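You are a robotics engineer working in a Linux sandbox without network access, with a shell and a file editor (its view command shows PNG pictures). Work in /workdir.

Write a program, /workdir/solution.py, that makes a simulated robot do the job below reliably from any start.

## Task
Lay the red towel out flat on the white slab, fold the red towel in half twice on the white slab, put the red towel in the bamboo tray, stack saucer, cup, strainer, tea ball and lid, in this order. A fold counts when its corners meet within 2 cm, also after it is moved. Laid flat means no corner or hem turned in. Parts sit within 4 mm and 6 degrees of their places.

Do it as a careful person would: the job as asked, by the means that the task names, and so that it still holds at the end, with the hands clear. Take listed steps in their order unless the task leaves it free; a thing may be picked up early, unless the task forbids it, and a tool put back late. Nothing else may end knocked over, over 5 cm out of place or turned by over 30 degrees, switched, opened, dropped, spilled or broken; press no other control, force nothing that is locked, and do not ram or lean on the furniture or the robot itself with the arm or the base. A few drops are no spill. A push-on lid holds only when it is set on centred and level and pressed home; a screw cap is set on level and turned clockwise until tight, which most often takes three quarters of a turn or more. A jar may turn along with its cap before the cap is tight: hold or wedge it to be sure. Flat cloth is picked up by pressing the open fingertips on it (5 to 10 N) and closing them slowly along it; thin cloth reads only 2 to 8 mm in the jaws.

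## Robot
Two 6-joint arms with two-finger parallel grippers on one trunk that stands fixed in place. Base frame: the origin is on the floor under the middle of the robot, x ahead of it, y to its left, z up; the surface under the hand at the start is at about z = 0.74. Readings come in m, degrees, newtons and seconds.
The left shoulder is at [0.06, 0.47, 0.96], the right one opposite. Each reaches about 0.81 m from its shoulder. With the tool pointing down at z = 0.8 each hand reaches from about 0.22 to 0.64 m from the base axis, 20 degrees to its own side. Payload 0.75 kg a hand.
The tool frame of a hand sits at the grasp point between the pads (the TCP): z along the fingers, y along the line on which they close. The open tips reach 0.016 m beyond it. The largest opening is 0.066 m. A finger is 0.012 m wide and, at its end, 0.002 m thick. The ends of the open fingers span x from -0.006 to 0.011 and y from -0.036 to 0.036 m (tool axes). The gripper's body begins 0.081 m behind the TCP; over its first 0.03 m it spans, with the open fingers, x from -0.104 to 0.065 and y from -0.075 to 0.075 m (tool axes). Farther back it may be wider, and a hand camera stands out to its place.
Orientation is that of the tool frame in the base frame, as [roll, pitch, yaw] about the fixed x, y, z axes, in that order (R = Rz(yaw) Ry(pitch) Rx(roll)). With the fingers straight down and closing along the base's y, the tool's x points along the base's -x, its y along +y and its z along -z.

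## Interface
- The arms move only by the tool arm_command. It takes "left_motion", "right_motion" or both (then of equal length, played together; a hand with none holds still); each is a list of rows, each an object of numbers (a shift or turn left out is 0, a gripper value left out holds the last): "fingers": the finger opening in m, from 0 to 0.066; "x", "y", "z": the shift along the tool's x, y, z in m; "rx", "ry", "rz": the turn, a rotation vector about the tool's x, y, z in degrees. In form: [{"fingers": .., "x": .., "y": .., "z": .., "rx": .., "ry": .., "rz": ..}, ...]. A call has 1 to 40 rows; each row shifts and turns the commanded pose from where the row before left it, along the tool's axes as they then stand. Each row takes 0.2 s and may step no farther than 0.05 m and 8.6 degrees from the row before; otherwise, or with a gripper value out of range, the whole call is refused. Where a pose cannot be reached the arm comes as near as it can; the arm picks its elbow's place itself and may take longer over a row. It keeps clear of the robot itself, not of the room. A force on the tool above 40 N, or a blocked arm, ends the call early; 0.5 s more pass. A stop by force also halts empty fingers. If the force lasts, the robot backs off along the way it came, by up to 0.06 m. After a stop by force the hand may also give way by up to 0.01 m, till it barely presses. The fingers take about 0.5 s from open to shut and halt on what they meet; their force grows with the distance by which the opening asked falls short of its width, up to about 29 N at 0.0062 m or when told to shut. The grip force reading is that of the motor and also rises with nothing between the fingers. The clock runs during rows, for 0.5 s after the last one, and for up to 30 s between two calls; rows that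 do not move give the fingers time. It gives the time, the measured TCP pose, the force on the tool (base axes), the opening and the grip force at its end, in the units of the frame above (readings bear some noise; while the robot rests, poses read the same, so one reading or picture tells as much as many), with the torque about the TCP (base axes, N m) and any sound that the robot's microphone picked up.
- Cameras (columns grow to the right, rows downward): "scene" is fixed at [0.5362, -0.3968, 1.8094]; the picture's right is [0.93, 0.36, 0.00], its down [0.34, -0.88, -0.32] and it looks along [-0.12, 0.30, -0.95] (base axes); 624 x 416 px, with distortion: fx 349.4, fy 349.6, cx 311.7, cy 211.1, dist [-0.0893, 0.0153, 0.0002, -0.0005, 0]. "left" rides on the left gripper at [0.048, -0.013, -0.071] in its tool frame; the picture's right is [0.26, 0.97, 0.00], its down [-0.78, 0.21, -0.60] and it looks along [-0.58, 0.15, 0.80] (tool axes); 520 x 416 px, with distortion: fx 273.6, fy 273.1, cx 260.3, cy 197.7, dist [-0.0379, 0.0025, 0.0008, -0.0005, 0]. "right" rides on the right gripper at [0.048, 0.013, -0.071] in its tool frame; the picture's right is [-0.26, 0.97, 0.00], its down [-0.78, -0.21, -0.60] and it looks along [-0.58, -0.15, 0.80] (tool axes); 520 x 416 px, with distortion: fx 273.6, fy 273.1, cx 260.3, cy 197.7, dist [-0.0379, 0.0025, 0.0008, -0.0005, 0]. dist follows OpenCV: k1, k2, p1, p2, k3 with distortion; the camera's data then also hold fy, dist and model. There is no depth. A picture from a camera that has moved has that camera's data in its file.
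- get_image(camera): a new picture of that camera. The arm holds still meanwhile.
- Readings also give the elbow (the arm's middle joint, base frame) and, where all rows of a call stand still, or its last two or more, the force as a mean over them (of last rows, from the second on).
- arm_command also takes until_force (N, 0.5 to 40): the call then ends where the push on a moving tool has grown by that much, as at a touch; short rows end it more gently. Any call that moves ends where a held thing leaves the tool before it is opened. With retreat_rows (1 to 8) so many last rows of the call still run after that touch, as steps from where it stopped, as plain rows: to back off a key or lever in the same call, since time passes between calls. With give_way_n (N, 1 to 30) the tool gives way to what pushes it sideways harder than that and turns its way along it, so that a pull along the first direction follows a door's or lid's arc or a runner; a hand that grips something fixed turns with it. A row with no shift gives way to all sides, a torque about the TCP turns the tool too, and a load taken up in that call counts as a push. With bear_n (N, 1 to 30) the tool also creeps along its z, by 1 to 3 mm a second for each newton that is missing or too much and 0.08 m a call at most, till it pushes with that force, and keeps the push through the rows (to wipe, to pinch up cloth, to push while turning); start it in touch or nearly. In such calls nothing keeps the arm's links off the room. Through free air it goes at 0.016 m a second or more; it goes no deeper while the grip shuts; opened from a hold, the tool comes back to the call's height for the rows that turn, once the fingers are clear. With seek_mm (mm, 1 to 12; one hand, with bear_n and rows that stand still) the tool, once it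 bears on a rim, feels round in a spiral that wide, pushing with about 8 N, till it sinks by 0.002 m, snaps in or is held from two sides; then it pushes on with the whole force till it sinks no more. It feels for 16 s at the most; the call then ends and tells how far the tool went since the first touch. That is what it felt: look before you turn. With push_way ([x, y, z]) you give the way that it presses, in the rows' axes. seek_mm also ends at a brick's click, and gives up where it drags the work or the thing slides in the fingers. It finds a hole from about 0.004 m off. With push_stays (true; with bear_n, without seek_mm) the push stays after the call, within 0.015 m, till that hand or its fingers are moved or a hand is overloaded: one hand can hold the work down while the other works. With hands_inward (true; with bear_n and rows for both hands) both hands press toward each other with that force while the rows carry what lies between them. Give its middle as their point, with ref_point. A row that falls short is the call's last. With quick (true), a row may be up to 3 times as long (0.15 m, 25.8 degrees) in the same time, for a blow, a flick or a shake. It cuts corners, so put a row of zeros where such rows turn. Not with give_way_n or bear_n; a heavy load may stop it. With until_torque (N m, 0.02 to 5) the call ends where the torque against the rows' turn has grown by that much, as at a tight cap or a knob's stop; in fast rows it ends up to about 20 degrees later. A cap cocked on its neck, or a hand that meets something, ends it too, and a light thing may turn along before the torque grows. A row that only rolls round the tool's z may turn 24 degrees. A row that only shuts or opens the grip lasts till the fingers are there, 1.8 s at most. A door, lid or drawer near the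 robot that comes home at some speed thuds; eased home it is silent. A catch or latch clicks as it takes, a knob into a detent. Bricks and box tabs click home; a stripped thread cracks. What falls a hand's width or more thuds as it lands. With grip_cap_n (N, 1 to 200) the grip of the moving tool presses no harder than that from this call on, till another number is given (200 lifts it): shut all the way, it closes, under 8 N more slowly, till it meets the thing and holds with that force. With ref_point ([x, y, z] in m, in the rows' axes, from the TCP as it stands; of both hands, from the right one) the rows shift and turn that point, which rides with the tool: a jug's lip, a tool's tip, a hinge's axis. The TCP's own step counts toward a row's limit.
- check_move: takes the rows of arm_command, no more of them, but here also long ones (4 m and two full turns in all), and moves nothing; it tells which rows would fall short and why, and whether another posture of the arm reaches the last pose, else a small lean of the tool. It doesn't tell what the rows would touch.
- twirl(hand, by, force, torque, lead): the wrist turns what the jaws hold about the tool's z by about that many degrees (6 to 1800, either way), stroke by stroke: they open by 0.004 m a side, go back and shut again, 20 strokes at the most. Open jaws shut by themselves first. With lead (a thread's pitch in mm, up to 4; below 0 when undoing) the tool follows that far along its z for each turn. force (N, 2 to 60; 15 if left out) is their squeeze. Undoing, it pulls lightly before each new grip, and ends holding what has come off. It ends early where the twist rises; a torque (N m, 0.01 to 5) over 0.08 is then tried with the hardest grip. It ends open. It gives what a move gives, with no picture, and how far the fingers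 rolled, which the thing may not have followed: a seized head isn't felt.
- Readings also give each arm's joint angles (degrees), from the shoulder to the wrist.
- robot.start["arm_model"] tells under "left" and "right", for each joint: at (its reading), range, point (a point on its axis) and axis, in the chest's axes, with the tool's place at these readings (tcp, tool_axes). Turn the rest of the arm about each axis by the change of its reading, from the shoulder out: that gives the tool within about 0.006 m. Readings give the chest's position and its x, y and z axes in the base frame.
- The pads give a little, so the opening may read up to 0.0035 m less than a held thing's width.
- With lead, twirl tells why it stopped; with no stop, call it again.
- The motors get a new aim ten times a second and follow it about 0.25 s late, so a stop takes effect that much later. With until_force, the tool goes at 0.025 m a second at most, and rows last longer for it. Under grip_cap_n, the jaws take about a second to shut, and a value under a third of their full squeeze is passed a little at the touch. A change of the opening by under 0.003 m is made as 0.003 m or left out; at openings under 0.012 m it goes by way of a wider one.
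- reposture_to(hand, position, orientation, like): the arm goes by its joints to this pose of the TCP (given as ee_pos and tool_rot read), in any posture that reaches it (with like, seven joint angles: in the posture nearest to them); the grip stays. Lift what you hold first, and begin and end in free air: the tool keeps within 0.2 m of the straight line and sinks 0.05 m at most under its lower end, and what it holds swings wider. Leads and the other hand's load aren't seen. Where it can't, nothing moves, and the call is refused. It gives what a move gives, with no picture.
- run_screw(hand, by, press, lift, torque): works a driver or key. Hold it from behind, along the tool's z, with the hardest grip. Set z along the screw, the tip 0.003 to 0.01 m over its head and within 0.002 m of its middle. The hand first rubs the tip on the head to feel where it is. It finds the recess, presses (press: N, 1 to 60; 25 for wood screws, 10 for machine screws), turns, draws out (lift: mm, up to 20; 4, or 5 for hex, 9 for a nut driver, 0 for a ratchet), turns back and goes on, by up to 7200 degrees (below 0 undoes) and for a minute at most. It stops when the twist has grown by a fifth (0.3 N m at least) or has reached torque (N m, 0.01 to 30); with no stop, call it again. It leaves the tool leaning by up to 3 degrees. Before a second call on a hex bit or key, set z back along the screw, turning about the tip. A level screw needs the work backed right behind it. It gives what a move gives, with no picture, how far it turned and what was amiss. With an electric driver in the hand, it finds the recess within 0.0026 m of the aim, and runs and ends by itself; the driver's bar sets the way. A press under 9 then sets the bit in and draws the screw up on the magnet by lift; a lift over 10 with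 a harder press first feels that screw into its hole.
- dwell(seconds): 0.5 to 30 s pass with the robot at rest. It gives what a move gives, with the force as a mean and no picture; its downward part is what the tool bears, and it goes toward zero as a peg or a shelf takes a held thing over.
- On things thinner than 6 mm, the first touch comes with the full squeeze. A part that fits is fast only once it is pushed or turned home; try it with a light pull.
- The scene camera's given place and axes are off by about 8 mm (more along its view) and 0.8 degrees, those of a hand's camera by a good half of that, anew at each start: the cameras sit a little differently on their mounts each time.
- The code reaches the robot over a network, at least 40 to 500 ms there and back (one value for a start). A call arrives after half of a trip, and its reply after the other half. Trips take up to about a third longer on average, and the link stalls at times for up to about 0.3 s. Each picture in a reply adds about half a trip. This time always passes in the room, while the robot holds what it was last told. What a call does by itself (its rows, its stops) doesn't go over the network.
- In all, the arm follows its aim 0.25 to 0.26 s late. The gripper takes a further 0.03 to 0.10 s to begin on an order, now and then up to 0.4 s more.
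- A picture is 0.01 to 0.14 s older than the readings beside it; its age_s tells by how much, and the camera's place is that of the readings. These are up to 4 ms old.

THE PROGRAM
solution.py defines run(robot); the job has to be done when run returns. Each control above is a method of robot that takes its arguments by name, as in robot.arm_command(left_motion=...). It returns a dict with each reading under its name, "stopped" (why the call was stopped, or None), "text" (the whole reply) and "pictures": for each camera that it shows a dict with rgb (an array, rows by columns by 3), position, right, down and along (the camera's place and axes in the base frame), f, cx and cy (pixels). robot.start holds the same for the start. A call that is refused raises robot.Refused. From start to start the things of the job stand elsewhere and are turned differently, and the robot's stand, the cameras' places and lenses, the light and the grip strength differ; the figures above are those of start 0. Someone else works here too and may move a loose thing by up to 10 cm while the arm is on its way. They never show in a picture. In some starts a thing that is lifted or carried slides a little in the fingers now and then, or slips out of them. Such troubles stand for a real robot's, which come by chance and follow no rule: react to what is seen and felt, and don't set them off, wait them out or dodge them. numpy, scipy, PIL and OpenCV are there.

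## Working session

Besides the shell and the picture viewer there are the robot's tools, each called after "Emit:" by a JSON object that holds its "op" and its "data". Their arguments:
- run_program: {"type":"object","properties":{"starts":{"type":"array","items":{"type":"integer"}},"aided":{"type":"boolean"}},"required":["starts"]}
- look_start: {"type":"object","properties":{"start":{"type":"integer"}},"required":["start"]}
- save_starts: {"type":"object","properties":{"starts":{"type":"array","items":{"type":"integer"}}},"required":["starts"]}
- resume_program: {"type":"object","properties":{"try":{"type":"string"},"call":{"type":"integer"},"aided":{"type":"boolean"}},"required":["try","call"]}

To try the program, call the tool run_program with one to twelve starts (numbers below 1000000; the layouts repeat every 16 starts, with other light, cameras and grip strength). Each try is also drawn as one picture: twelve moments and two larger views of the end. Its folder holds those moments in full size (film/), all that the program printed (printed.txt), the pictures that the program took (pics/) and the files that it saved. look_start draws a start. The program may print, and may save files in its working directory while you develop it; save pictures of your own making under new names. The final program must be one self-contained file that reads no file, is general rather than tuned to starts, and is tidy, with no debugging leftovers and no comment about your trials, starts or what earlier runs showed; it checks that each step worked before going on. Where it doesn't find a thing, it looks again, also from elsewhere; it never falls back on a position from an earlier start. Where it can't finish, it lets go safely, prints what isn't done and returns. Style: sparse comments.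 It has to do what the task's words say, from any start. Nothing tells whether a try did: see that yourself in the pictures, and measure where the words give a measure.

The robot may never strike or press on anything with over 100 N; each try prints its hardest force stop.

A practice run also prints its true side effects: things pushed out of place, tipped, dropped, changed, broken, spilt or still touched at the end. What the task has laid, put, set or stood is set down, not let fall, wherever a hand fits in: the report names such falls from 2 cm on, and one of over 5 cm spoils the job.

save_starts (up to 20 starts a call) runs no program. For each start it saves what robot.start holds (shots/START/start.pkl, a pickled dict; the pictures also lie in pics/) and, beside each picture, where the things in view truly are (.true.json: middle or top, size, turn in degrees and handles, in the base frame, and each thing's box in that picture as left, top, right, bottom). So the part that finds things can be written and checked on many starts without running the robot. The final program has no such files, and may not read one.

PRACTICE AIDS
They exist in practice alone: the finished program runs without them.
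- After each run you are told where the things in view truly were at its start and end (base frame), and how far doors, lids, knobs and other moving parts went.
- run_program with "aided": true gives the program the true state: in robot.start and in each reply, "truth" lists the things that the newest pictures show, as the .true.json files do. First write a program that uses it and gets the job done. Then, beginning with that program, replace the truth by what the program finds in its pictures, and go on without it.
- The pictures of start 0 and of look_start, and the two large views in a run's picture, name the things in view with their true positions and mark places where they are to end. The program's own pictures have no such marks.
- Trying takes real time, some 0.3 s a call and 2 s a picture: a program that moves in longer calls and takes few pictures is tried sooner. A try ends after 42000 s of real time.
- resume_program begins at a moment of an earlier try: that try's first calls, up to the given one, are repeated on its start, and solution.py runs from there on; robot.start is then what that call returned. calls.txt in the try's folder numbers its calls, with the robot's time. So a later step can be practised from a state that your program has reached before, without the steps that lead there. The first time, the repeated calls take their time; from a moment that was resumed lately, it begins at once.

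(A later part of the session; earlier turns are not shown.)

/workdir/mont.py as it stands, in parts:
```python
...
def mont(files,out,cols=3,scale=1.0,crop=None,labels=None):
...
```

Emit:
{"op": "run_program", "data": {"starts": [0,1,5], "aided": true}}

```text
start 0: the program ran to its end; ended at 71 s after 48 calls; force stops 0; side effects: none; picture: runs/007_start0/film.png
truly, at the start (base frame, m): red towel middle [0.526, 0.111, 0.76], its own corners [[0.582, 0.207, 0.742], [0.473, 0.121, 0.741], [0.503, -0.007, 0.741], [0.597, 0.148, 0.744]], 25% lying open; white slab top [0.448, -0.02, 0.74], turned -90.0 degrees; towel tray top [0.464, -0.36, 0.746], turned -104.0 degrees; green saucer middle [0.318, 0.258, 0.757], turned -25.0 degrees; green tea cup middle [0.421, 0.372, 0.783], turned -90.0 degrees; tea strainer middle [0.634, 0.316, 0.761], turned 72.0 degrees; pressed tea ball middle [0.535, 0.277, 0.762], turned -91.0 degrees; green cup lid middle [0.309, 0.372, 0.766], turned 86.0 degrees; tea board middle [0.423, 0.325, 0.747], turned -90.0 degrees
truly, at the end (base frame, m): red towel middle [0.534, 0.117, 0.756], its own corners [[0.579, 0.239, 0.741], [0.474, 0.123, 0.741], [0.499, -0.01, 0.741], [0.606, 0.176, 0.741]], 28% lying open; white slab top [0.448, -0.02, 0.74], turned -90.0 degrees; towel tray top [0.464, -0.36, 0.746], turned -104.0 degrees; green saucer middle [0.318, 0.258, 0.757], turned -25.0 degrees; green tea cup middle [0.421, 0.372, 0.783], turned -90.0 degrees; tea strainer middle [0.634, 0.316, 0.761], turned 72.0 degrees; pressed tea ball middle [0.535, 0.277, 0.762], turned -91.0 degrees; green cup lid middle [0.309, 0.372, 0.766], turned 86.0 degrees; tea board middle [0.423, 0.325, 0.747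], turned -90.0 degrees; bamboo tray middle [0.464, -0.36, 0.751], turned -104.0 degrees
  pinch left hover [-0.7  1.  -2.9] down [ 4.7 -4.   2.2] [-12.8   5.8   5.6] shut [ 6.8 -5.1  2.4] [-14.3   7.    6.2] gap 0.0 t 41.8
  pinch left hover [-2.  -1.9 -6.1] down [6.5 0.4 1.8] [-10.3   4.7  11.8] shut [ 6.4 -4.6  1.8] [-0.2 -0.4 10.5] gap 0.0015 t 57.9
!! call not played 60.0 stopped in row 4 (left hand): the held thing left the tool; the commanded pose is now the measured one []
  pinch left hover [-2.6 -1.   2.3] down [ 9.5 -4.5  1.8] [-12.2   6.7  19.4] shut [  8.8 -12.    1.6] [-6.3  1.6 17.3] gap 0.0 t 69.0
TROUBLE no grip

start 1: the program ran to its end; ended at 58 s after 45 calls; force stops 0; side effects: none; picture: runs/007_start1/film.png
truly, at the start (base frame, m): red towel middle [0.51, 0.071, 0.762], its own corners [[0.546, 0.179, 0.742], [0.462, 0.063, 0.741], [0.536, -0.044, 0.741], [0.604, 0.169, 0.741]], 24% lying open; white slab top [0.448, -0.02, 0.74], turned -90.0 degrees; towel tray top [0.408, -0.339, 0.746], turned -89.0 degrees; green saucer middle [0.306, 0.364, 0.757], turned -4.0 degrees; green tea cup middle [0.402, 0.37, 0.783], turned -92.0 degrees; tea strainer middle [0.427, 0.254, 0.771], turned -108.0 degrees; pressed tea ball middle [0.512, 0.271, 0.762], turned -94.0 degrees; green cup lid middle [0.548, 0.386, 0.766], turned 112.0 degrees; tea board middle [0.402, 0.323, 0.747], turned -92.0 degrees; bamboo tray middle [0.408, -0.339, 0.751], turned -89.0 degrees
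truly, at the end (base frame, m): red towel middle [0.518, 0.079, 0.76], its own corners [[0.546, 0.205, 0.741], [0.462, 0.063, 0.741], [0.535, -0.045, 0.741], [0.617, 0.191, 0.741]], 27% lying open; white slab top [0.448, -0.02, 0.74], turned -90.0 degrees; towel tray top [0.408, -0.339, 0.746], turned -89.0 degrees; green saucer middle [0.306, 0.364, 0.757], turned -4.0 degrees; green tea cup middle [0.402, 0.37, 0.783], turned -92.0 degrees; tea strainer middle [0.427, 0.254, 0.771], turned -108.0 degrees; green cup lid middle [0.548, 0.386, 0.766], turned 112.0 degrees; tea board middle [0.402, 0.323, 0.747], turned -92.0 degrees; bamboo tray middle [0.408, -0.339, 0.751], turned -89.0 degrees
  pinch left hover [ 0.2 -0.2  0.9] down [ 2.   0.5 -3.5] [-9.6  6.5 10.1] shut [ 1.7 -1.7 -3.3] [-2.4  1.3  8.3] gap 0.0 t 37.8
  pinch left hover [-0.1 -0.7 -0.9] down [ 8.  -4.2 -3.1] [-10.9   7.   11. ] shut [ 9.4 -8.3 -3.3] [ 3.2 -2.9 10.8] gap 0.0 t 48.2
  pinch left hover [-0.2 -0.5 -1.4] down [ 6.1 -3.4 -3.5] [-10.9   6.7  15.9] shut [ 5.9 -8.1 -3.5] [-9.4  4.9 13.7] gap 0.0 t 56.4
TROUBLE no grip

start 5: the program crashed; ended at 51 s after 31 calls; force stops 0; side effects: tea towel is still touched; picture: runs/007_start5/film.png
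truly, at the start (base frame, m): red towel middle [0.585, 0.047, 0.761], its own corners [[0.565, 0.155, 0.741], [0.541, 0.019, 0.742], [0.63, -0.052, 0.741], [0.652, 0.103, 0.741]], 20% lying open; white slab top [0.498, -0.02, 0.74], turned -90.0 degrees; towel tray top [0.433, -0.326, 0.746], turned -94.0 degrees; green saucer middle [0.365, 0.244, 0.757], turned 48.0 degrees; green tea cup middle [0.52, 0.365, 0.783], turned -104.0 degrees; tea strainer middle [0.504, 0.241, 0.771], turned 36.0 degrees; pressed tea ball middle [0.596, 0.276, 0.762], turned -91.0 degrees; green cup lid middle [0.645, 0.346, 0.763], turned -104.0 degrees; tea board middle [0.484, 0.323, 0.747], turned -90.0 degrees; bamboo tray middle [0.433, -0.326, 0.751], turned -94.0 degrees
truly, at the end (base frame, m): red towel middle [0.586, 0.048, 0.762], its own corners [[0.567, 0.144, 0.792], [0.541, 0.019, 0.742], [0.63, -0.052, 0.741], [0.645, 0.103, 0.741]], 21% lying open; white slab top [0.498, -0.02, 0.74], turned -90.0 degrees; towel tray top [0.433, -0.326, 0.746], turned -94.0 degrees; green saucer middle [0.365, 0.244, 0.757], turned 48.0 degrees; green tea cup middle [0.52, 0.365, 0.783], turned -104.0 degrees; pressed tea ball middle [0.596, 0.276, 0.762], turned -91.0 degrees; green cup lid middle [0.645, 0.346, 0.763], turned -104.0 degrees; tea board middle [0.484, 0.323, 0.747], turned -90.0 degrees; bamboo tray middle [0.433, -0.326, 0.751], turned -94.0 degrees
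  pinch left hover [ 0.8 -1.3  1.5] down [ 4.8 -3.3  2.7] [-10.4   8.   11.4] shut [ 5.4 -6.   2.8] [-5.2  3.  10. ] gap 0.0017 t 48.0
Traceback (most recent call last):
  File "solution.py", line 553, in run
    try: job(rig)
         ~~~^^^^^
  File "solution.py", line 526, in job
    rig.go({L: [(L.tip + 0.08 * UP,), (np.array([0.47, s[1] + 0.05, 1.22]), Rl), (p, Rl)]}, step=0.025, rest=4)
    ~~~~~~^^^^^^^^^^^^^^^^^^^^^^^^^^^^^^^^^^^^^^^^^^^^^^^^^^^^^^^^^^^^^^^^^^^^^^^^^^^^^^^^^^^^^^^^^^^^^^^^^^^^^
  File "solution.py", line 206, in go
    return all(self.send({h: t[k:k + 40] for h, t in tracks.items()}, **options) for k in range(0, len(tracks[h]), 40))
  File "solution.py", line 206, in <genexpr>
    return all(self.send({h: t[k:k + 40] for h, t in tracks.items()}, **options) for k in range(0, len(tracks[h]), 40))
               ~~~~~~~~~^^^^^^^^^^^^^^^^^^^^^^^^^^^^^^^^^^^^^^^^^^^^^^^^^^^^^^^^
  File "solution.py", line 468, in send
    ok = _send(self, tracks, **o)
  File "solution.py", line 175, in send
    self.last = self.robot.arm_command(**motions, **options)
                ~~~~~~~~~~~~~~~~~~~~~~^^^^^^^^^^^^^^^^^^^^^^
Refused: row 25 steps farther than a row can; nothing moved
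```

```bash
cd /workdir && cat mk.sh && wc -l src/*.py && cat src/base.py
```

```text
#!/bin/bash
cd /workdir; f=""; for n in "$@"; do f="$f src/$n.py"; done; cat $f > solution.py; python3 -m py_compile solution.py && date
  227 src/base.py
  110 src/calib.py
  111 src/cam.py
   46 src/dev.py
   28 src/e1.py
   53 src/e2.py
   17 src/e3.py
   18 src/e4.py
   38 src/e5.py
   23 src/x.py
  671 total
import numpy as np
import cv2
from scipy import ndimage, optimize
from scipy.spatial.transform import Rotation as Rot

TIP = np.array([0.003, 0.0, 0.016])     # middle of the fingertips, tool axes
UPPER, FORE, WRIST = np.array([0.0595, 0.0, 0.3]), 0.3, 0.2
LOW = np.radians([-170, -100, 24, -170, -100, -172])
HIGH = np.radians([170, 68, 174, 170, 123, 172])
BAND = np.radians([0.12, 0.7, 0.4, 0.25, 0.22, 0.15])
OPEN = 0.066
SLAB = (0.4, 0.5)
UP = np.array([0.0, 0.0, 1.0])


class Trouble(Exception):
    pass


# ---------------------------------------------------------------- geometry

def unit(v):
    v = np.asarray(v, float)
    return v / max(np.linalg.norm(v), 1e-9)


def dist(a, b):
    return float(np.linalg.norm(np.asarray(a)[:2] - np.asarray(b)[:2]))


def heading(v):
    return np.degrees(np.arctan2(v[1], v[0]))


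def direction(deg):
    return np.array([np.cos(np.radians(deg)), np.sin(np.radians(deg)), 0.0])


def wrap(angle, period=360.0):
    return (angle + period / 2) % period - period / 2


def at(p, z):
    return np.array([p[0], p[1], z], float)


def about_y(a):
    c, s = np.cos(a), np.sin(a)
    return np.array([[c, 0, s], [0, 1, 0], [-s, 0, c]])


def about_z(a):
    c, s = np.cos(a), np.sin(a)
    return np.array([[c, -s, 0], [s, c, 0], [0, 0, 1]])


def turned(vector):
    return cv2.Rodrigues(np.array(vector, float))[0]


def turn_between(Ra, Rb):
    return Rot.from_matrix(Ra.T @ Rb).as_rotvec()


def tool(yaw, tilt=0.0, spin=0.0):
    """Fingers down, leaning by tilt toward the heading yaw and closing across it, then spun about their own axis."""
    return about_z(np.radians(yaw)) @ about_y(np.radians(180 - tilt)) @ about_z(np.radians(spin))


# ---------------------------------------------------------------- arms

class Hand:
    """Poses are those of the fingertips' middle; joint vectors are in radians, without the offsets the motors don't see."""

    def __init__(self, name, start):
        self.name, self.side = name, 1.0 if name == 'left' else -1.0
        self.shoulder = np.array(start['chest position'], float) + start['arm_model'][name]['point'][1]
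        self.offset, self.shift = np.zeros(6), np.zeros(3)
        self.mount = None
        self.read(start)
        self.order = self.aim = self.slack = self.q
        self.opening = self.gap

    def links(self, q):
        upper = about_z(q[0]) @ about_y(q[1])
        fore = upper @ about_y(q[2])
        R = fore @ about_z(q[3]) @ about_y(q[4]) @ about_z(q[5])
        elbow = self.shoulder + self.shift + upper @ UPPER
        wrist = elbow + FORE * fore[:, 2]
        return elbow, wrist, wrist + WRIST * R[:, 2], R

    def forward(self, q):
        _, _, tcp, R = self.links(q)
        return tcp + R @ TIP, R

    def inverse(self, tip, R, near):
        w = tip - R @ TIP - WRIST * R[:, 2] - self.shoulder - self.shift
        upper, crook = np.linalg.norm(UPPER), np.arctan2(UPPER[0], UPPER[2])
        bend = np.arccos(np.clip((w @ w - upper ** 2 - FORE ** 2) / (2 * upper * FORE), -1, 1))
        rise = np.arctan2(np.hypot(w[0], w[1]), w[2]) - np.arctan2(FORE * np.sin(bend), upper + FORE * np.cos(bend))
        arm = [np.arctan2(w[1], w[0]), rise - crook, bend + crook]
        M = (about_z(arm[0]) @ about_y(arm[1] + arm[2])).T @ R
        a, b, c = np.arctan2(M[1, 2], M[0, 2]), np.arccos(np.clip(M[2, 2], -1, 1)), np.arctan2(M[2, 1], -M[2, 0])
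        both = [near + wrap(np.array(arm + k) - near, 2 * np.pi) for k in ([a, b, c], [a + np.pi, -b, c + np.pi])]
        return min(both, key=lambda q: np.abs(q - near).sum())

    def read(self, reply):
        n, s = self.name, -self.side
        j = reply[n + '_joint angles']
        R = Rot.from_euler('xyz', reply[n + '_tool_rot'], degrees=True).as_matrix()
        rough = np.radians([s * j[0], j[1], j[3], s * j[4], j[5], s * j[6]])
        fine = self.inverse(reply[n + '_ee_pos'] + self.shift + R @ TIP, R, rough)
        self.q = fine if np.abs(fine - rough).max() < 0.01 else rough
        self.gap, self.force = reply[n + '_finger_gap'], np.array(reply[n + '_ft_force'], float)

    def order_for(self, aim):
        """The order that brings the joints to aim: friction holds each a dead band behind its order, at slack."""
        change = aim - self.slack
        moves = np.abs(change) > 0.15 * BAND
        self.slack = np.where(moves, self.slack + change, self.slack)
        self.order = np.where(moves, self.slack + np.sign(change) * BAND, self.order)
        self.aim = aim
        return self.order

    @property
    def pose(self):
        return self.forward(self.q + self.offset)

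    @property
    def tip(self):
        return self.pose[0]

    @property
    def goal(self):
        return self.forward(self.aim + self.offset)

    def bearing(self, p):
        return heading(np.asarray(p)[:2] - self.shoulder[:2])

    def reaches(self, tip, R, spare=0.0):
        q = self.inverse(np.asarray(tip, float), R, np.array([0, 0, 1, 0, 1.0, 0]))
        return bool(np.all(q > LOW + np.radians(spare)) and np.all(q < HIGH - np.radians(spare)))

    def lean(self, tip, yaw=None, least=0.0):
        """The most upright tool that reaches tip with ease."""
        yaw = self.bearing(tip) if yaw is None else yaw
        tilt = next((t for t in np.arange(least, 85.0) if self.reaches(tip, tool(yaw, t), 4)), 85.0)
        return tool(yaw, tilt)


class Rig:
    def __init__(self, robot):
        self.robot = robot
        self.left, self.right = Hand('left', robot.start), Hand('right', robot.start)
        self.hands = (self.left, self.right)
        self.last = robot.start
        self.table = 0.74
        self.scene = None

    def send(self, tracks, free=True, **options):
        """tracks: hand -> [(joints, opening)], one a row. True if all rows were played."""
        motions = {}
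        for h, track in tracks.items():
            rows = []
            _, _, p, R = h.links(h.order)
            for aim, opening in track:
                _, _, p2, R2 = h.links(h.order_for(aim))
                row = dict(zip(('x', 'y', 'z', 'rx', 'ry', 'rz'),
                               map(float, (*(R.T @ (p2 - p)), *np.degrees(turn_between(R, R2))))))
                if opening is not None:
                    row['fingers'] = h.opening = float(np.clip(opening, 0, OPEN))
                rows.append(row)
                p, R = p2, R2
            motions[h.name + '_motion'] = rows
        self.last = self.robot.arm_command(**motions, **options)
        played = not (self.last['stopped'] or 'short by' in self.last['text'])
        for h in self.hands:
            h.read(self.last)
        for h in tracks:
            if not played:
                h.order = h.aim = h.slack = h.q
            elif free:
                h.order, h.slack = h.order + h.q - h.slack, h.q
        return played

    def go(self, goals, step=0.03, turn=6.0, rest=0, **options):
        """goals: hand -> (tip, rotation, opening) or a list of such; None keeps a value. The hands move together."""
        goals = {h: g if isinstance(g, list) else [g] for h, g in goals.items()}
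        tracks = {h: [] for h in goals}
        now = {h: h.goal for h in goals}
        for k in range(len(next(iter(goals.values())))):
            legs, n = {}, 1
            for h, g in goals.items():
                tip, R, opening = (tuple(g[k]) + (None, None))[:3]
                tip, R = now[h][0] if tip is None else np.asarray(tip, float), now[h][1] if R is None else R
                legs[h] = (*now[h], tip, turn_between(now[h][1], R), opening)
                n = max(n, np.linalg.norm(tip - now[h][0]) / step, np.degrees(np.linalg.norm(legs[h][3])) / turn)
                now[h] = (tip, R)
            n = int(np.ceil(n - 1e-6))
            for h, (a, Ra, b, w, opening) in legs.items():
                for i in range(1, n + 1):
                    near = (tracks[h][-1][0] if tracks[h] else h.aim) + h.offset
                    q = np.clip(h.inverse(a + (b - a) * i / n, Ra @ turned(w * i / n), near), LOW, HIGH)
                    tracks[h].append((q - h.offset, opening))
        tracks = {h: t + [t[-1]] * rest for h, t in tracks.items()}
        return all(self.send({h: t[k:k + 40] for h, t in tracks.items()}, **options) for k in range(0, len(tracks[h]), 40))

    def settle(self, hands, within=0.0015, tries=3):
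        """Repeats the last aim, till the fingertips are there."""
        for _ in range(tries):
            off = [h for h in hands if np.linalg.norm(h.tip - h.goal[0]) > within]
            if off:
                self.send({h: [(h.aim, None)] * 2 for h in off})

    def picture(self, camera):
        self.seen = self.robot.get_image(camera=camera)
        return self.seen['pictures'][camera]

    def look(self, hand=None):
        view = View(self.picture(hand.name if hand else 'scene'))
        view.hand = hand
        if hand and hand.mount:
            _, _, tcp, R = hand.links(hand.q + hand.offset)
            view.p, view.R = tcp + R @ hand.mount[0], R @ hand.mount[1]
        elif not hand and self.scene:
            view.p, view.R = self.scene
        return view
```

```bash
cd /workdir && cat src/cam.py src/calib.py
```

```text
# ---------------------------------------------------------------- cameras

class View:
    """A picture with the place and axes that its camera really had."""

    def __init__(self, picture):
        self.rgb = picture['rgb']
        self.K = np.array([[picture['f'], 0, picture['cx']], [0, picture.get('fy', picture['f']), picture['cy']], [0, 0, 1.0]])
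        self.lens = np.array(picture.get('dist', np.zeros(5)), float)
        u, _, v = np.linalg.svd(np.array([picture['right'], picture['down'], picture['along']], float).T)
        self.p, self.R = np.array(picture['position'], float), u @ v
        self.f = self.K[0, 0]

    def pixels(self, points):
        c = (np.asarray(points, float) - self.p) @ self.R
        depth = np.where(c[..., 2] > 1e-3, c[..., 2], np.nan)
        x, y = c[..., 0] / depth, c[..., 1] / depth
        k1, k2, p1, p2, k3 = self.lens
        r = x * x + y * y
        r = np.where(r < 2.5, r, np.nan)
        s = 1 + r * (k1 + r * (k2 + r * k3))
        u, v = x * s + 2 * p1 * x * y + p2 * (r + 2 * x * x), y * s + p1 * (r + 2 * y * y) + 2 * p2 * x * y
        return np.nan_to_num(np.stack([u * self.K[0, 0] + self.K[0, 2], v * self.K[1, 1] + self.K[1, 2]], -1), nan=-1e4)

    def sights(self, pixels):
        """Lines of sight in the camera's own axes."""
        pixels = np.asarray(pixels, float).reshape(-1, 1, 2)
        if not len(pixels):
            return np.zeros((0, 3))
        stop = (cv2.TERM_CRITERIA_COUNT, 20, 0)
        flat = cv2.undistortPointsIter(pixels, self.K, self.lens, None, None, stop).reshape(-1, 2)
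        return np.c_[flat, np.ones(len(flat))]

    def on_plane(self, pixels, z):
        rays = self.sights(pixels) @ self.R.T
        return self.p + rays * ((z - self.p[2]) / np.minimum(rays[:, 2], -1e-3))[:, None]

    def within(self, pixels, margin=2):
        h, w = self.rgb.shape[:2]
        return np.all((pixels >= margin) & (pixels <= np.array([w, h]) - 1 - margin), -1)


def sample(image, pixels):
    pixels = np.asarray(pixels, float)
    if image.ndim == 3:
        return np.stack([sample(image[..., k], pixels) for k in range(image.shape[2])], -1)
    return ndimage.map_coordinates(image, [pixels[..., 1], pixels[..., 0]], order=1, mode='nearest')


def edge_points(image, least):
    """Sub-pixel edge points of a smooth one-channel image, with normals toward the brighter side."""
    gx, gy = cv2.Sobel(image, cv2.CV_32F, 1, 0) / 8, cv2.Sobel(image, cv2.CV_32F, 0, 1) / 8
    size = np.hypot(gx, gy)
    ys, xs = np.nonzero(size[4:-4, 4:-4] > least)
    ys, xs = ys + 4, xs + 4
    points, mid = np.c_[xs, ys].astype(float), size[ys, xs]
    normals = np.c_[gx[ys, xs], gy[ys, xs]] / mid[:, None]
    back, front = sample(size, points - normals), sample(size, points + normals)
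    crest = (mid >= back) & (mid > front)
    shift = 0.5 * (back - front) / np.minimum(back - 2 * mid + front, -1e-6)
    return (points + shift[:, None] * normals)[crest], normals[crest]


def slab_edges(view):
    """Points where white borders on wood, and the normals toward the white."""
    rgb = cv2.GaussianBlur(view.rgb.astype(np.float32), (0, 0), 1.0) + 1
    points, normals = edge_points(np.ascontiguousarray(rgb[..., 2]), 7)
    white, wood = sample(rgb, points + 3.5 * normals), sample(rgb, points - 3.5 * normals)
    r, g, b = (wood / white).T
    keep = (white[:, 2] > 100) & (white[:, 0] < 1.3 * white[:, 2]) & (wood[:, 0] > 55)
    keep &= (r > 1.3 * b) & (r < 2.6 * b) & (r > 1.15 * g) & (r < 1.7 * g) & (g > 1.1 * b)
    return points[keep], normals[keep]


def rectangle(centre, yaw, size, z):
    """Corners, counter-clockwise from the near right one."""
    signs = np.array([[-1, -1], [1, -1], [1, 1], [-1, 1]]) * np.asarray(size) / 2
    return at(centre, z) + np.c_[signs, np.zeros(4)] @ about_z(yaw).T


def find_slab(view, z):
    """Rough centre and yaw of the slab: its edge points vote for them."""
    points, normals = slab_edges(view)
    spots = view.on_plane(points, z)[:, :2]
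    along = view.on_plane(points + normals[:, ::-1] * [1, -1], z)[:, :2] - spots
    inward = view.on_plane(points + normals, z)[:, :2] - spots
    across = along[:, ::-1] * [1, -1] / np.linalg.norm(along, axis=1)[:, None]
    across *= np.sign(np.sum(across * inward, 1))[:, None]
    grid = np.stack(np.meshgrid(np.arange(0.2, 0.8, 0.008), np.arange(-0.4, 0.4, 0.008)), -1).reshape(-1, 2)
    best = (0, None, 0)
    for yaw in np.radians(np.arange(-20, 21, 2)):
        axes, votes = about_z(yaw)[:2, :2], np.zeros(len(grid))
        local, facing, centres = spots @ axes, across @ axes, grid @ axes
        for k in (0, 1):
            for sign in (-1, 1):
                own = local[facing[:, k] * -sign > 0.95][::2]
                near = np.abs(own[:, k] - centres[:, k, None] - sign * SLAB[k] / 2) < 0.008
                near &= np.abs(own[:, 1 - k] - centres[:, 1 - k, None]) < SLAB[1 - k] / 2
                votes += np.sqrt(near.sum(1))
        if votes.max() > best[0]:
            best = (votes.max(), grid[votes.argmax()], yaw)
    return best[1:] if best[0] > 10 else None


def off_line(p, R, sights, a, b):
    """Angle by which each sight misses the line from a to b, and the line's normal in the picture."""
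    normal = R.T @ np.cross(b - p, a - p)
    normal /= np.hypot(normal[0], normal[1])
    return sights @ normal, normal[:2]


def robust_fit(misses, z, scale, rounds=2):
    """Gauss-Newton on misses(z) with outliers played down; z is in units of its prior spread."""
    for _ in range(rounds):
        r = misses(z)
        J = np.array([(misses(z + 1e-3 * e) - r) / 1e-3 for e in np.eye(len(z))]).T
        w = 1 / (scale ** 2 + r ** 2)
        z = z - np.linalg.solve(J.T @ (J * w[:, None]) + np.eye(len(z)), J.T @ (w * r) + z)
    return z


def spread(indices, most):
    return indices[np.linspace(0, len(indices) - 1, min(len(indices), most)).astype(int)]


def finger_lines():
    """Outline of the open fingers' ends in tool axes, as the hand camera sees it."""
    lines = [((14.0, 14.7, -14.0), (7.9, 1.9, 16.0)), ((8.35, 0, 15.8), (-2.2, 0, 15.9)), ((-2.2, 0, 15.9), (-11.9, 2.7, -14.0))]
    return [[(np.array(p) / 1000 + [0, OPEN / 2, 0]) * [1, side, 1] for p in line[::side]] for side in (-1, 1) for line in lines]


def calibrate(rig, scene, shots):
    """Fits joint offsets, camera mounts and the slab's place to the slab's edges and the fingers' outline."""
    found = find_slab(scene, rig.table)
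    if found is None:
        raise Trouble('the white slab was not found')
    arm = np.r_[0.015, 0.008, 0.008, 0.035, 0.02, 0.05, [0.007] * 3, [0.006] * 3, 0.3, [0.003] * 3]
    prior = np.r_[0.03, 0.03, 0.03, 0.01, 0.0005, 0.0005, [0.01] * 3, [0.015] * 3, 0.3, arm, arm]
    own = {rig.left: slice(13, 29), rig.right: slice(29, 45)}
    mounts, outlines = {}, {}
    for h in rig.hands:
        view, q = next((v, q) for v, q in shots if v.hand is h)
        _, _, tcp, R = h.links(q)
        mounts[h] = (R.T @ (view.p - tcp), R.T @ view.R)
        backdrop = np.max([v.rgb.max(2) for v, _ in shots if v.hand is h], 0).astype(np.float32)
        points, normals = edge_points(cv2.GaussianBlur(backdrop, (0, 0), 1.0), 15)
        outlines[h] = (view, view.sights(points), -normals)
    sources = [(v, q, (v, v.sights(e[0]), e[1])) for v, q in [(scene, None)] + shots for e in [slab_edges(v)]]

    def mount(x, h):
        return mounts[h][0] + x[own[h]][6:9], turned(x[own[h]][9:12]) @ mounts[h][1]

    def corners(x):
        return rectangle(found[0] + x[:2], found[1] + x[2], SLAB + x[4:6], rig.table + x[3])

    def cases(x):
        """Camera place and axes, the edge shift of its optics, the lines it sees and its edge points."""
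        c = corners(x)
        sides = list(zip(c, np.roll(c, -1, 0)))
        for view, q, edges in sources:
            if q is None:
                yield view.p + x[6:9], turned(x[9:12]) @ view.R, x[12], sides, edges
            else:
                y, (p, R) = x[own[view.hand]], mount(x, view.hand)
                _, _, tcp, Rt = view.hand.links(q + y[:6])
                yield tcp + y[13:] + Rt @ p, Rt @ R, y[12], sides, edges
        for h in rig.hands:
            yield *mount(x, h), 0.0, FINGER, outlines[h]

    z = np.zeros(len(prior))
    for gate, scale in ((45, 10), (25, 5), (12, 2), (5, 1), (2.5, 0.6), (1.5, 0.5)):
        picks = []
        for k, (p, R, _, lines, (view, sights, normals)) in enumerate(cases(z * prior)):
            picks.append([])
            for j, (a, b) in enumerate(lines):
                miss, normal = off_line(p, R, sights, a, b)
                rays = sights @ R.T
                across = np.cross(rays, np.cross(b - a, a - p))
                along = (across @ (p - a)) / (across @ (b - a) + 1e-12)
                fits = np.nonzero((np.abs(miss) * view.f < gate) & (normals @ normal > 0.95) & (along > 0.04) & (along < 0.96))[0]
                if len(fits) >= 8 and (k < len(sources) or gate < 20):
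                    picks[-1].append((j, sights[spread(fits, 20 if k < len(sources) else 8)]))

        def misses(z):
            return np.concatenate([off_line(p, R, sights, *lines[j])[0] * edges[0].f - shift
                                   for (p, R, shift, lines, edges), pick in zip(cases(z * prior), picks) for j, sights in pick])

        z = robust_fit(misses, z, scale)
    x, left = z * prior, misses(z)
    for h in rig.hands:
        seen = sum(len(pick) for (v, _, _), pick in zip(sources, picks) if v.hand is h)
        if seen < 10 or np.median(np.abs(left)) > 0.5:
            raise Trouble('the cameras could not be matched to the slab')
    for h in rig.hands:
        h.offset, h.shift, h.mount = x[own[h]][:6], x[own[h]][13:], mount(x, h)
    rig.scene = (scene.p + x[6:9], turned(x[9:12]) @ scene.R)
    scene.p, scene.R = rig.scene
    rig.slab, rig.slab_yaw = corners(x).mean(0), found[1] + x[2]
    rig.table = rig.slab[2]
    rig.report = (x, left, [len(p) for p in picks])


FINGER = finger_lines()
SURVEY = [(0.26, 0.22, 1.08, -20, 0), (0.52, 0.24, 1.02, -125, 0), (0.33, 0.17, 0.93, -45, 0),
          (0.36, 0.30, 1.03, -50, -18), (0.42, 0.15, 1.0, -80, 25), (0.27, 0.20, 1.0, 15, 0)]


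def park(rig, hands=None):
    rig.go({h: ([0.27, 0.5 * h.side, 1.03], tool(0), OPEN) for h in hands or rig.hands})


def survey(rig):
    park(rig)
    scene, shots = rig.look(), []
    for x, y, z, yaw, tilt in SURVEY:
        rig.go({h: ([x, y * h.side, z], tool(yaw * h.side, tilt)) for h in rig.hands}, rest=1)
        shots += [(rig.look(h), h.q) for h in rig.hands]
    calibrate(rig, scene, shots)
    return scene, shots
```

```bash
cd /workdir && cat src/dev.py src/x.py src/e5.py off.py mont.py; ls runs
```

```text
import pickle
np.set_printoptions(precision=4, suppress=True, linewidth=200)
LOG, MOVES = [], []
def truth(rig, name='red towel', reply=None):
    for t in (reply or rig.last).get('truth') or []:
        if t['name'] == name: return t
_look = Rig.look
def look(self, hand=None, tag=''):
    v = _look(self, hand); LOG[-1].update(p=v.p, R=v.R, tag=tag, table=self.table); return v
Rig.look = look
_picture = Rig.picture
def picture(self, cam, tag=''):
    pic = _picture(self, cam)
    LOG.append(dict(tag=tag, cam=cam, pic=pic, truth=self.seen.get('truth'), q={h.name: h.q.copy() for h in self.hands}, gap={h.name: h.gap for h in self.hands}, off={h.name: h.offset.copy() for h in self.hands}, clock=self.last['clock'], call=len(MOVES)))
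    return pic
Rig.picture = picture
_send = Rig.send
def send(self, tracks, **o):
    ok = _send(self, tracks, **o)
    MOVES.append({h.name: dict(aim=h.aim.copy(), goal=h.goal[0], order=h.order.copy(), q=h.q.copy(), F=h.force.copy(), gap=h.gap, moved=h in tracks, tip=h.tip) for h in self.hands} | dict(ok=ok, stopped=self.last['stopped'], clock=self.last['clock'], text=self.last['text'], n=len(next(iter(tracks.values()))), o=o))
    if not ok and not o.get('until_force'): print('!! call not played', self.last['clock'], self.last['stopped'], [l for l in self.last['text'].split('\n') if 'short' in l])
    return ok
Rig.send = send
def state(rig, tag, h=None):
    s = '%-8s t=%.0f ' % (tag, rig.last['clock'])
    for k in ([h] if h else rig.hands):
        s += '%s %s gap %.4f F %s | ' % (k.name[0], k.tip, k.gap, k.force)
    print(s)
def towel(rig, tag, show=True):
    rig.look(None, tag)
    t = truth(rig, reply=rig.seen)
    if t and show: print('  towel', tag, t['own_corners'], t['lies_open'], t['top_z'], {k: v for k, v in t.items() if k not in ('name', 'centre', 'corners', 'own_corners', 'lies_open', 'top_z', 'box')} or '')
    return t
def save(**extra):
    pickle.dump(dict(pics=LOG, moves=MOVES, **extra), open('log.pkl', 'wb'))

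def mine(rig, p):
    s = np.array(truth(rig, 'white slab', rig.robot.start)['top'])
    return (np.array(p) - s) @ about_z(rig.slab_yaw).T + rig.slab
def corners_now(rig, tag, show=True):
    t = towel(rig, tag, False); c = mine(rig, t['own_corners'])
    if show: print('  towel', tag, (c * 1000).round().astype(int).tolist(), t['lies_open'], t['top_z'])
    return c
def keep(rig):
    return dict(table=rig.table, slab=rig.slab, slab_yaw=rig.slab_yaw, scene=rig.scene, hands={h.name: (h.offset, h.shift, h.mount) for h in rig.hands})

def pinch(rig, spots, width=0.03, depth=0.012, n=6, tag=''):
    G = {h: (at(xy, rig.table), h.lean(at(xy, rig.table)) if R is None else R) for h, (xy, R) in spots.items()}
    rig.go({h: [(p + 0.08 * UP, R, width), (p + 0.02 * UP, R)] for h, (p, R) in G.items()})
    rig.settle(G)
    e0 = {h: h.tip - h.goal[0] for h in G}
    rig.go({h: (p - depth * UP, R) for h, (p, R) in G.items()}, step=0.006, free=False)
    e1 = {h: (h.tip - G[h][0], h.force) for h in G}
    rig.go({h: [(None, None, w) for w in np.linspace(width, 0, n)[1:]] + [(None, None, 0)] for h in G}, free=False)
    for h in G:
        rig.look(h, 'shut' + tag)
        print('  pinch', h.name, 'hover', (e0[h] * 1000).round(1), 'down', (e1[h][0] * 1000).round(1), e1[h][1], 'shut', ((h.tip - G[h][0]) * 1000).round(1), h.force, 'gap', h.gap, 't', rig.last['clock'])
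    rig.go({h: (p + 0.05 * UP, R) for h, (p, R) in G.items()}, step=0.015)
    return all(h.gap > 0.0006 for h in G)

def inward(c, i, d=0.012):
    return c[i] + d * unit(at(c.mean(0) - c[i], 0))

def grab(rig, h, i):
    for k, (d, depth) in enumerate([(0.012, 0.012), (0.02, 0.016), (0.02, 0.016)]):
        c = corners_now(rig, 'grab', False)
        if pinch(rig, {h: (inward(c, i, d), None)}, depth=depth): return
    raise Trouble('no grip')

def job(rig):
    L, R = rig.hands
    survey(rig); s = rig.slab
    rig.go({R: ([0.3, -0.35, 0.95], tool(20))})
    grab(rig, L, 0)
    p = np.array([0.45, s[1] - 0.08, 1.22])
    Rl = tool(-55, 60)
    rig.go({L: [(L.tip + 0.08 * UP,), (np.array([0.47, s[1] + 0.05, 1.22]), Rl), (p, Rl)]}, step=0.025, rest=4)
    state(rig, 'high', L); corners_now(rig, 'high')
    rig.go({L: [(np.array([0.45, s[1] + 0.0, 1.1]), tool(-50, 50)), (np.array([0.45, s[1] + 0.2, 0.92]), tool(-40, 40))]}, step=0.02)
    c = corners_now(rig, 'tail')
    grab(rig, R, 2)
    def both(x, z, tilt, w): return {L: ([x, s[1] + w, z], tool(-50, tilt)), R: ([x, s[1] - w, z], tool(50, tilt))}
    def seq(l, w): return {h: [both(*q, w)[h] for q in l] for h in (L, R)}
    def stretch(ws, z):
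        rig.go(both(0.52, z, 45, ws[0]), step=0.025)
        for w in ws[1:]:
            rig.go(both(0.52, z, 45, w), step=0.005, free=False)
            print('   w', 2 * w, 'apart %.4f' % np.linalg.norm(L.tip - R.tip), L.force, R.force, L.gap, R.gap)
    stretch([0.17, 0.19, 0.2, 0.21, 0.22], 1.02); corners_now(rig, 'taut')
    rig.go(seq([(0.6, 1.0, 45), (0.56, 0.92, 40), (0.42, 0.79, 30), (0.36, 0.755, 30)], 0.2), step=0.02)
    c = corners_now(rig, 'diag')
    rig.go({R: [(None, None, 0.03), (R.tip + [0, -0.03, 0.1],)]})
    rig.look(R, 'diag')
    grab(rig, R, 1)
    rig.go({R: (R.tip + 0.05 * UP,), L: (L.tip + 0.1 * UP,)})
    stretch([0.14, 0.16, 0.17, 0.18], 1.08); corners_now(rig, 'taut')
    rig.go(seq([(0.62, 1.03, 45), (0.58, 0.96, 40), (0.38, 0.78, 30), (0.31, 0.75, 30)], 0.168), step=0.02)
    corners_now(rig, 'laid')
    rig.go({h: [(None, None, 0.03), (h.tip + [-0.02, 0.02 * h.side, 0.03],), (h.tip + [-0.02, 0.08 * h.side, 0.2], tool(0))] for h in (L, R)})
    corners_now(rig, 'flat'); rig.look(L, 'flat'); rig.look(R, 'flat')

def run(robot):
    rig = Rig(robot)
    try: job(rig)
    except Trouble as e: print('TROUBLE', e)
    finally: save(start=robot.start, keep=keep(rig))
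import pickle,numpy as np,sys,time
for f in ('base','cam','calib'): exec(open(f'/workdir/src/{f}.py').read())
np.set_printoptions(precision=1,suppress=True,linewidth=200)
class FakeRobot:
    def __init__(s,start): s.start=start
def load_survey(D):
    rig=Rig(FakeRobot(D['start']));H={h.name:h for h in rig.hands}
    scene=View(D['pics'][0]['pic']);scene.hand=None;shots=[]
    for d in D['pics'][1:13]:
        v=View(d['pic']);v.hand=H[d['cam']];shots.append((v,d['q'][d['cam']]))
    return rig,scene,shots
if __name__=='__main__':
    for s in (4,9,18,27,28,31):
        rig,scene,shots=load_survey(pickle.load(open(f'runs/006_start{s}/log.pkl','rb')));t=time.time();calibrate(rig,scene,shots);x,r,n=rig.report
        print(s,'slab',rig.slab*1000,np.degrees(rig.slab_yaw).round(2),x[4:6]*1000,'scene',x[6:9]*1000,np.degrees(x[9:12]),'rms',r.std().round(2),n,round(time.time()-t,1))
        for y in (x[13:26],x[26:]): print('    ',np.degrees(y[:6]),y[6:9]*1000,np.degrees(y[9:12]),y[12].round(2))
import sys,cv2,numpy as np,os
def mont(files,out,cols=3,scale=1.0,crop=None,labels=None):
    ims=[]
    for i,f in enumerate(files):
        im=cv2.imread(f) if isinstance(f,str) else f.copy()
        if crop: im=im[crop[1]:crop[3],crop[0]:crop[2]]
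        if scale!=1: im=cv2.resize(im,None,fx=scale,fy=scale,interpolation=cv2.INTER_CUBIC if scale>1 else cv2.INTER_AREA)
        im=np.ascontiguousarray(im)
        t=labels[i] if labels else (os.path.basename(f)[:-4] if isinstance(f,str) else str(i))
        cv2.putText(im,t,(3,14),0,0.5,(0,0,0),3);cv2.putText(im,t,(3,14),0,0.5,(0,255,255),1)
        ims.append(im)
    H=max(i.shape[0] for i in ims);W=max(i.shape[1] for i in ims)
    cols=min(cols,len(ims))
    rows=(len(ims)+cols-1)//cols
    M=np.zeros((rows*H,cols*W,3),np.uint8)
    for k,im in enumerate(ims):
        r,c=divmod(k,cols);M[r*H:r*H+im.shape[0],c*W:c*W+im.shape[1]]=im
    cv2.imwrite(out,M)
if __name__=='__main__':
    import argparse
    a=argparse.ArgumentParser();a.add_argument('files',nargs='+');a.add_argument('-o',default='v/m.png');a.add_argument('-c',type=int,default=3);a.add_argument('-s',type=float,default=1);a.add_argument('--crop',type=int,nargs=4)
    a=a.parse_args();mont(a.files,a.o,a.c,a.s,a.crop)
002_start0
003_start0
004_start0
004_start1
005_start0
005_start22
005_start3
006_start18
006_start27
006_start28
006_start31
006_start4
006_start9
007_start0
007_start1
007_start5
```

View /workdir/start0/pics/000_scene.png

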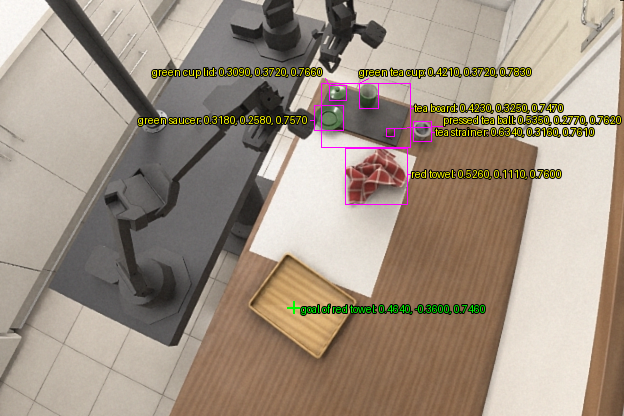

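```bash
cd /workdir && for s in 0 1 5; do echo == $s; cat runs/007_start$s/printed.txt | cut -c1-250; done; ls runs/007_start0; cat runs/007_start0/calls.txt | cut -c1-160 | head -60
```

```text
== 0
  pinch left hover [-0.7  1.  -2.9] down [ 4.7 -4.   2.2] [-12.8   5.8   5.6] shut [ 6.8 -5.1  2.4] [-14.3   7.    6.2] gap 0.0 t 41.8
  pinch left hover [-2.  -1.9 -6.1] down [6.5 0.4 1.8] [-10.3   4.7  11.8] shut [ 6.4 -4.6  1.8] [-0.2 -0.4 10.5] gap 0.0015 t 57.9
!! call not played 60.0 stopped in row 4 (left hand): the held thing left the tool; the commanded pose is now the measured one []
  pinch left hover [-2.6 -1.   2.3] down [ 9.5 -4.5  1.8] [-12.2   6.7  19.4] shut [  8.8 -12.    1.6] [-6.3  1.6 17.3] gap 0.0 t 69.0
TROUBLE no grip
== 1
  pinch left hover [ 0.2 -0.2  0.9] down [ 2.   0.5 -3.5] [-9.6  6.5 10.1] shut [ 1.7 -1.7 -3.3] [-2.4  1.3  8.3] gap 0.0 t 37.8
  pinch left hover [-0.1 -0.7 -0.9] down [ 8.  -4.2 -3.1] [-10.9   7.   11. ] shut [ 9.4 -8.3 -3.3] [ 3.2 -2.9 10.8] gap 0.0 t 48.2
  pinch left hover [-0.2 -0.5 -1.4] down [ 6.1 -3.4 -3.5] [-10.9   6.7  15.9] shut [ 5.9 -8.1 -3.5] [-9.4  4.9 13.7] gap 0.0 t 56.4
TROUBLE no grip
== 5
  pinch left hover [ 0.8 -1.3  1.5] down [ 4.8 -3.3  2.7] [-10.4   8.   11.4] shut [ 5.4 -6.   2.8] [-5.2  3.  10. ] gap 0.0017 t 48.0
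Traceback (most recent call last):
  File "solution.py", line 553, in run
    try: job(rig)
         ~~~^^^^^
  File "solution.py", line 526, in job
    rig.go({L: [(L.tip + 0.08 * UP,), (np.array([0.47, s[1] + 0.05, 1.22]), Rl), (p, Rl)]}, step=0.025, rest=4)
    ~~~~~~^^^^^^^^^^^^^^^^^^^^^^^^^^^^^^^^^^^^^^^^^^^^^^^^^^^^^^^^^^^^^^^^^^^^^^^^^^^^^^^^^^^^^^^^^^^^^^^^^^^^^
  File "solution.py", line 206, in go
    return all(self.send({h: t[k:k + 40] for h, t in tracks.items()}, **options) for k in range(0, len(tracks[h]), 40))
  File "solution.py", line 206, in <genexpr>
    return all(self.send({h: t[k:k + 40] for h, t in tracks.items()}, **options) for k in range(0, len(tracks[h]), 40))
               ~~~~~~~~~^^^^^^^^^^^^^^^^^^^^^^^^^^^^^^^^^^^^^^^^^^^^^^^^^^^^^^^^
  File "solution.py", line 468, in send
    ok = _send(self, tracks, **o)
  File "solution.py", line 175, in send
    self.last = self.robot.arm_command(**motions, **options)
                ~~~~~~~~~~~~~~~~~~~~~~^^^^^^^^^^^^^^^^^^^^^^
Refused: row 25 steps farther than a row can; nothing moved
calls.txt
film
film.png
log.pkl
pics
printed.txt
solution.py
1 3.6 s arm_command
2 3.7 s get_image
3 6.7 s arm_command
4 6.8 s get_image
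5 7.0 s get_image
6 11.5 s arm_command
7 11.7 s get_image
8 11.9 s get_image
9 15.6 s arm_command
10 15.8 s get_image
11 16.0 s get_image
12 18.1 s arm_command
13 18.3 s get_image
14 18.5 s get_image
15 21.2 s arm_command
16 21.3 s get_image
17 21.5 s get_image
18 25.9 s arm_command
19 26.0 s get_image
20 26.3 s get_image
21 30.2 s arm_command
22 30.3 s get_image
23 33.8 s arm_command
24 34.9 s arm_command
25 35.9 s arm_command
26 36.9 s arm_command
27 38.8 s arm_command
28 41.8 s arm_command
29 42.0 s get_image
30 43.8 s arm_command
31 44.0 s get_image
32 45.6 s arm_command
33 46.6 s arm_command
34 47.6 s arm_command
35 48.7 s arm_command
36 50.6 s arm_command
37 57.9 s arm_command
38 58.1 s get_image
39 60.0 s arm_command
40 60.2 s get_image
41 61.7 s arm_command
42 62.8 s arm_command
43 63.8 s arm_command
44 64.9 s arm_command
45 66.7 s arm_command
46 69.0 s arm_command
47 69.1 s get_image
48 70.8 s arm_command
```

```bash
cd /workdir && cat > t1.py <<'E'
import pickle,cv2,numpy as np
from mont import mont
ims=[];lab=[]
for s in (0,1,5):
    D=pickle.load(open(f'runs/007_start{s}/log.pkl','rb'))
    for d in D['pics']:
        if d['tag'].startswith('shut'):
            ims.append(d['pic']['rgb'][60:330,120:420,::-1]);lab.append(f"{s} {d['gap']['left']}")
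mont(ims,'v/m.png',4,1.3,labels=lab)
E
python3 t1.py
```

```text
(no output)
```

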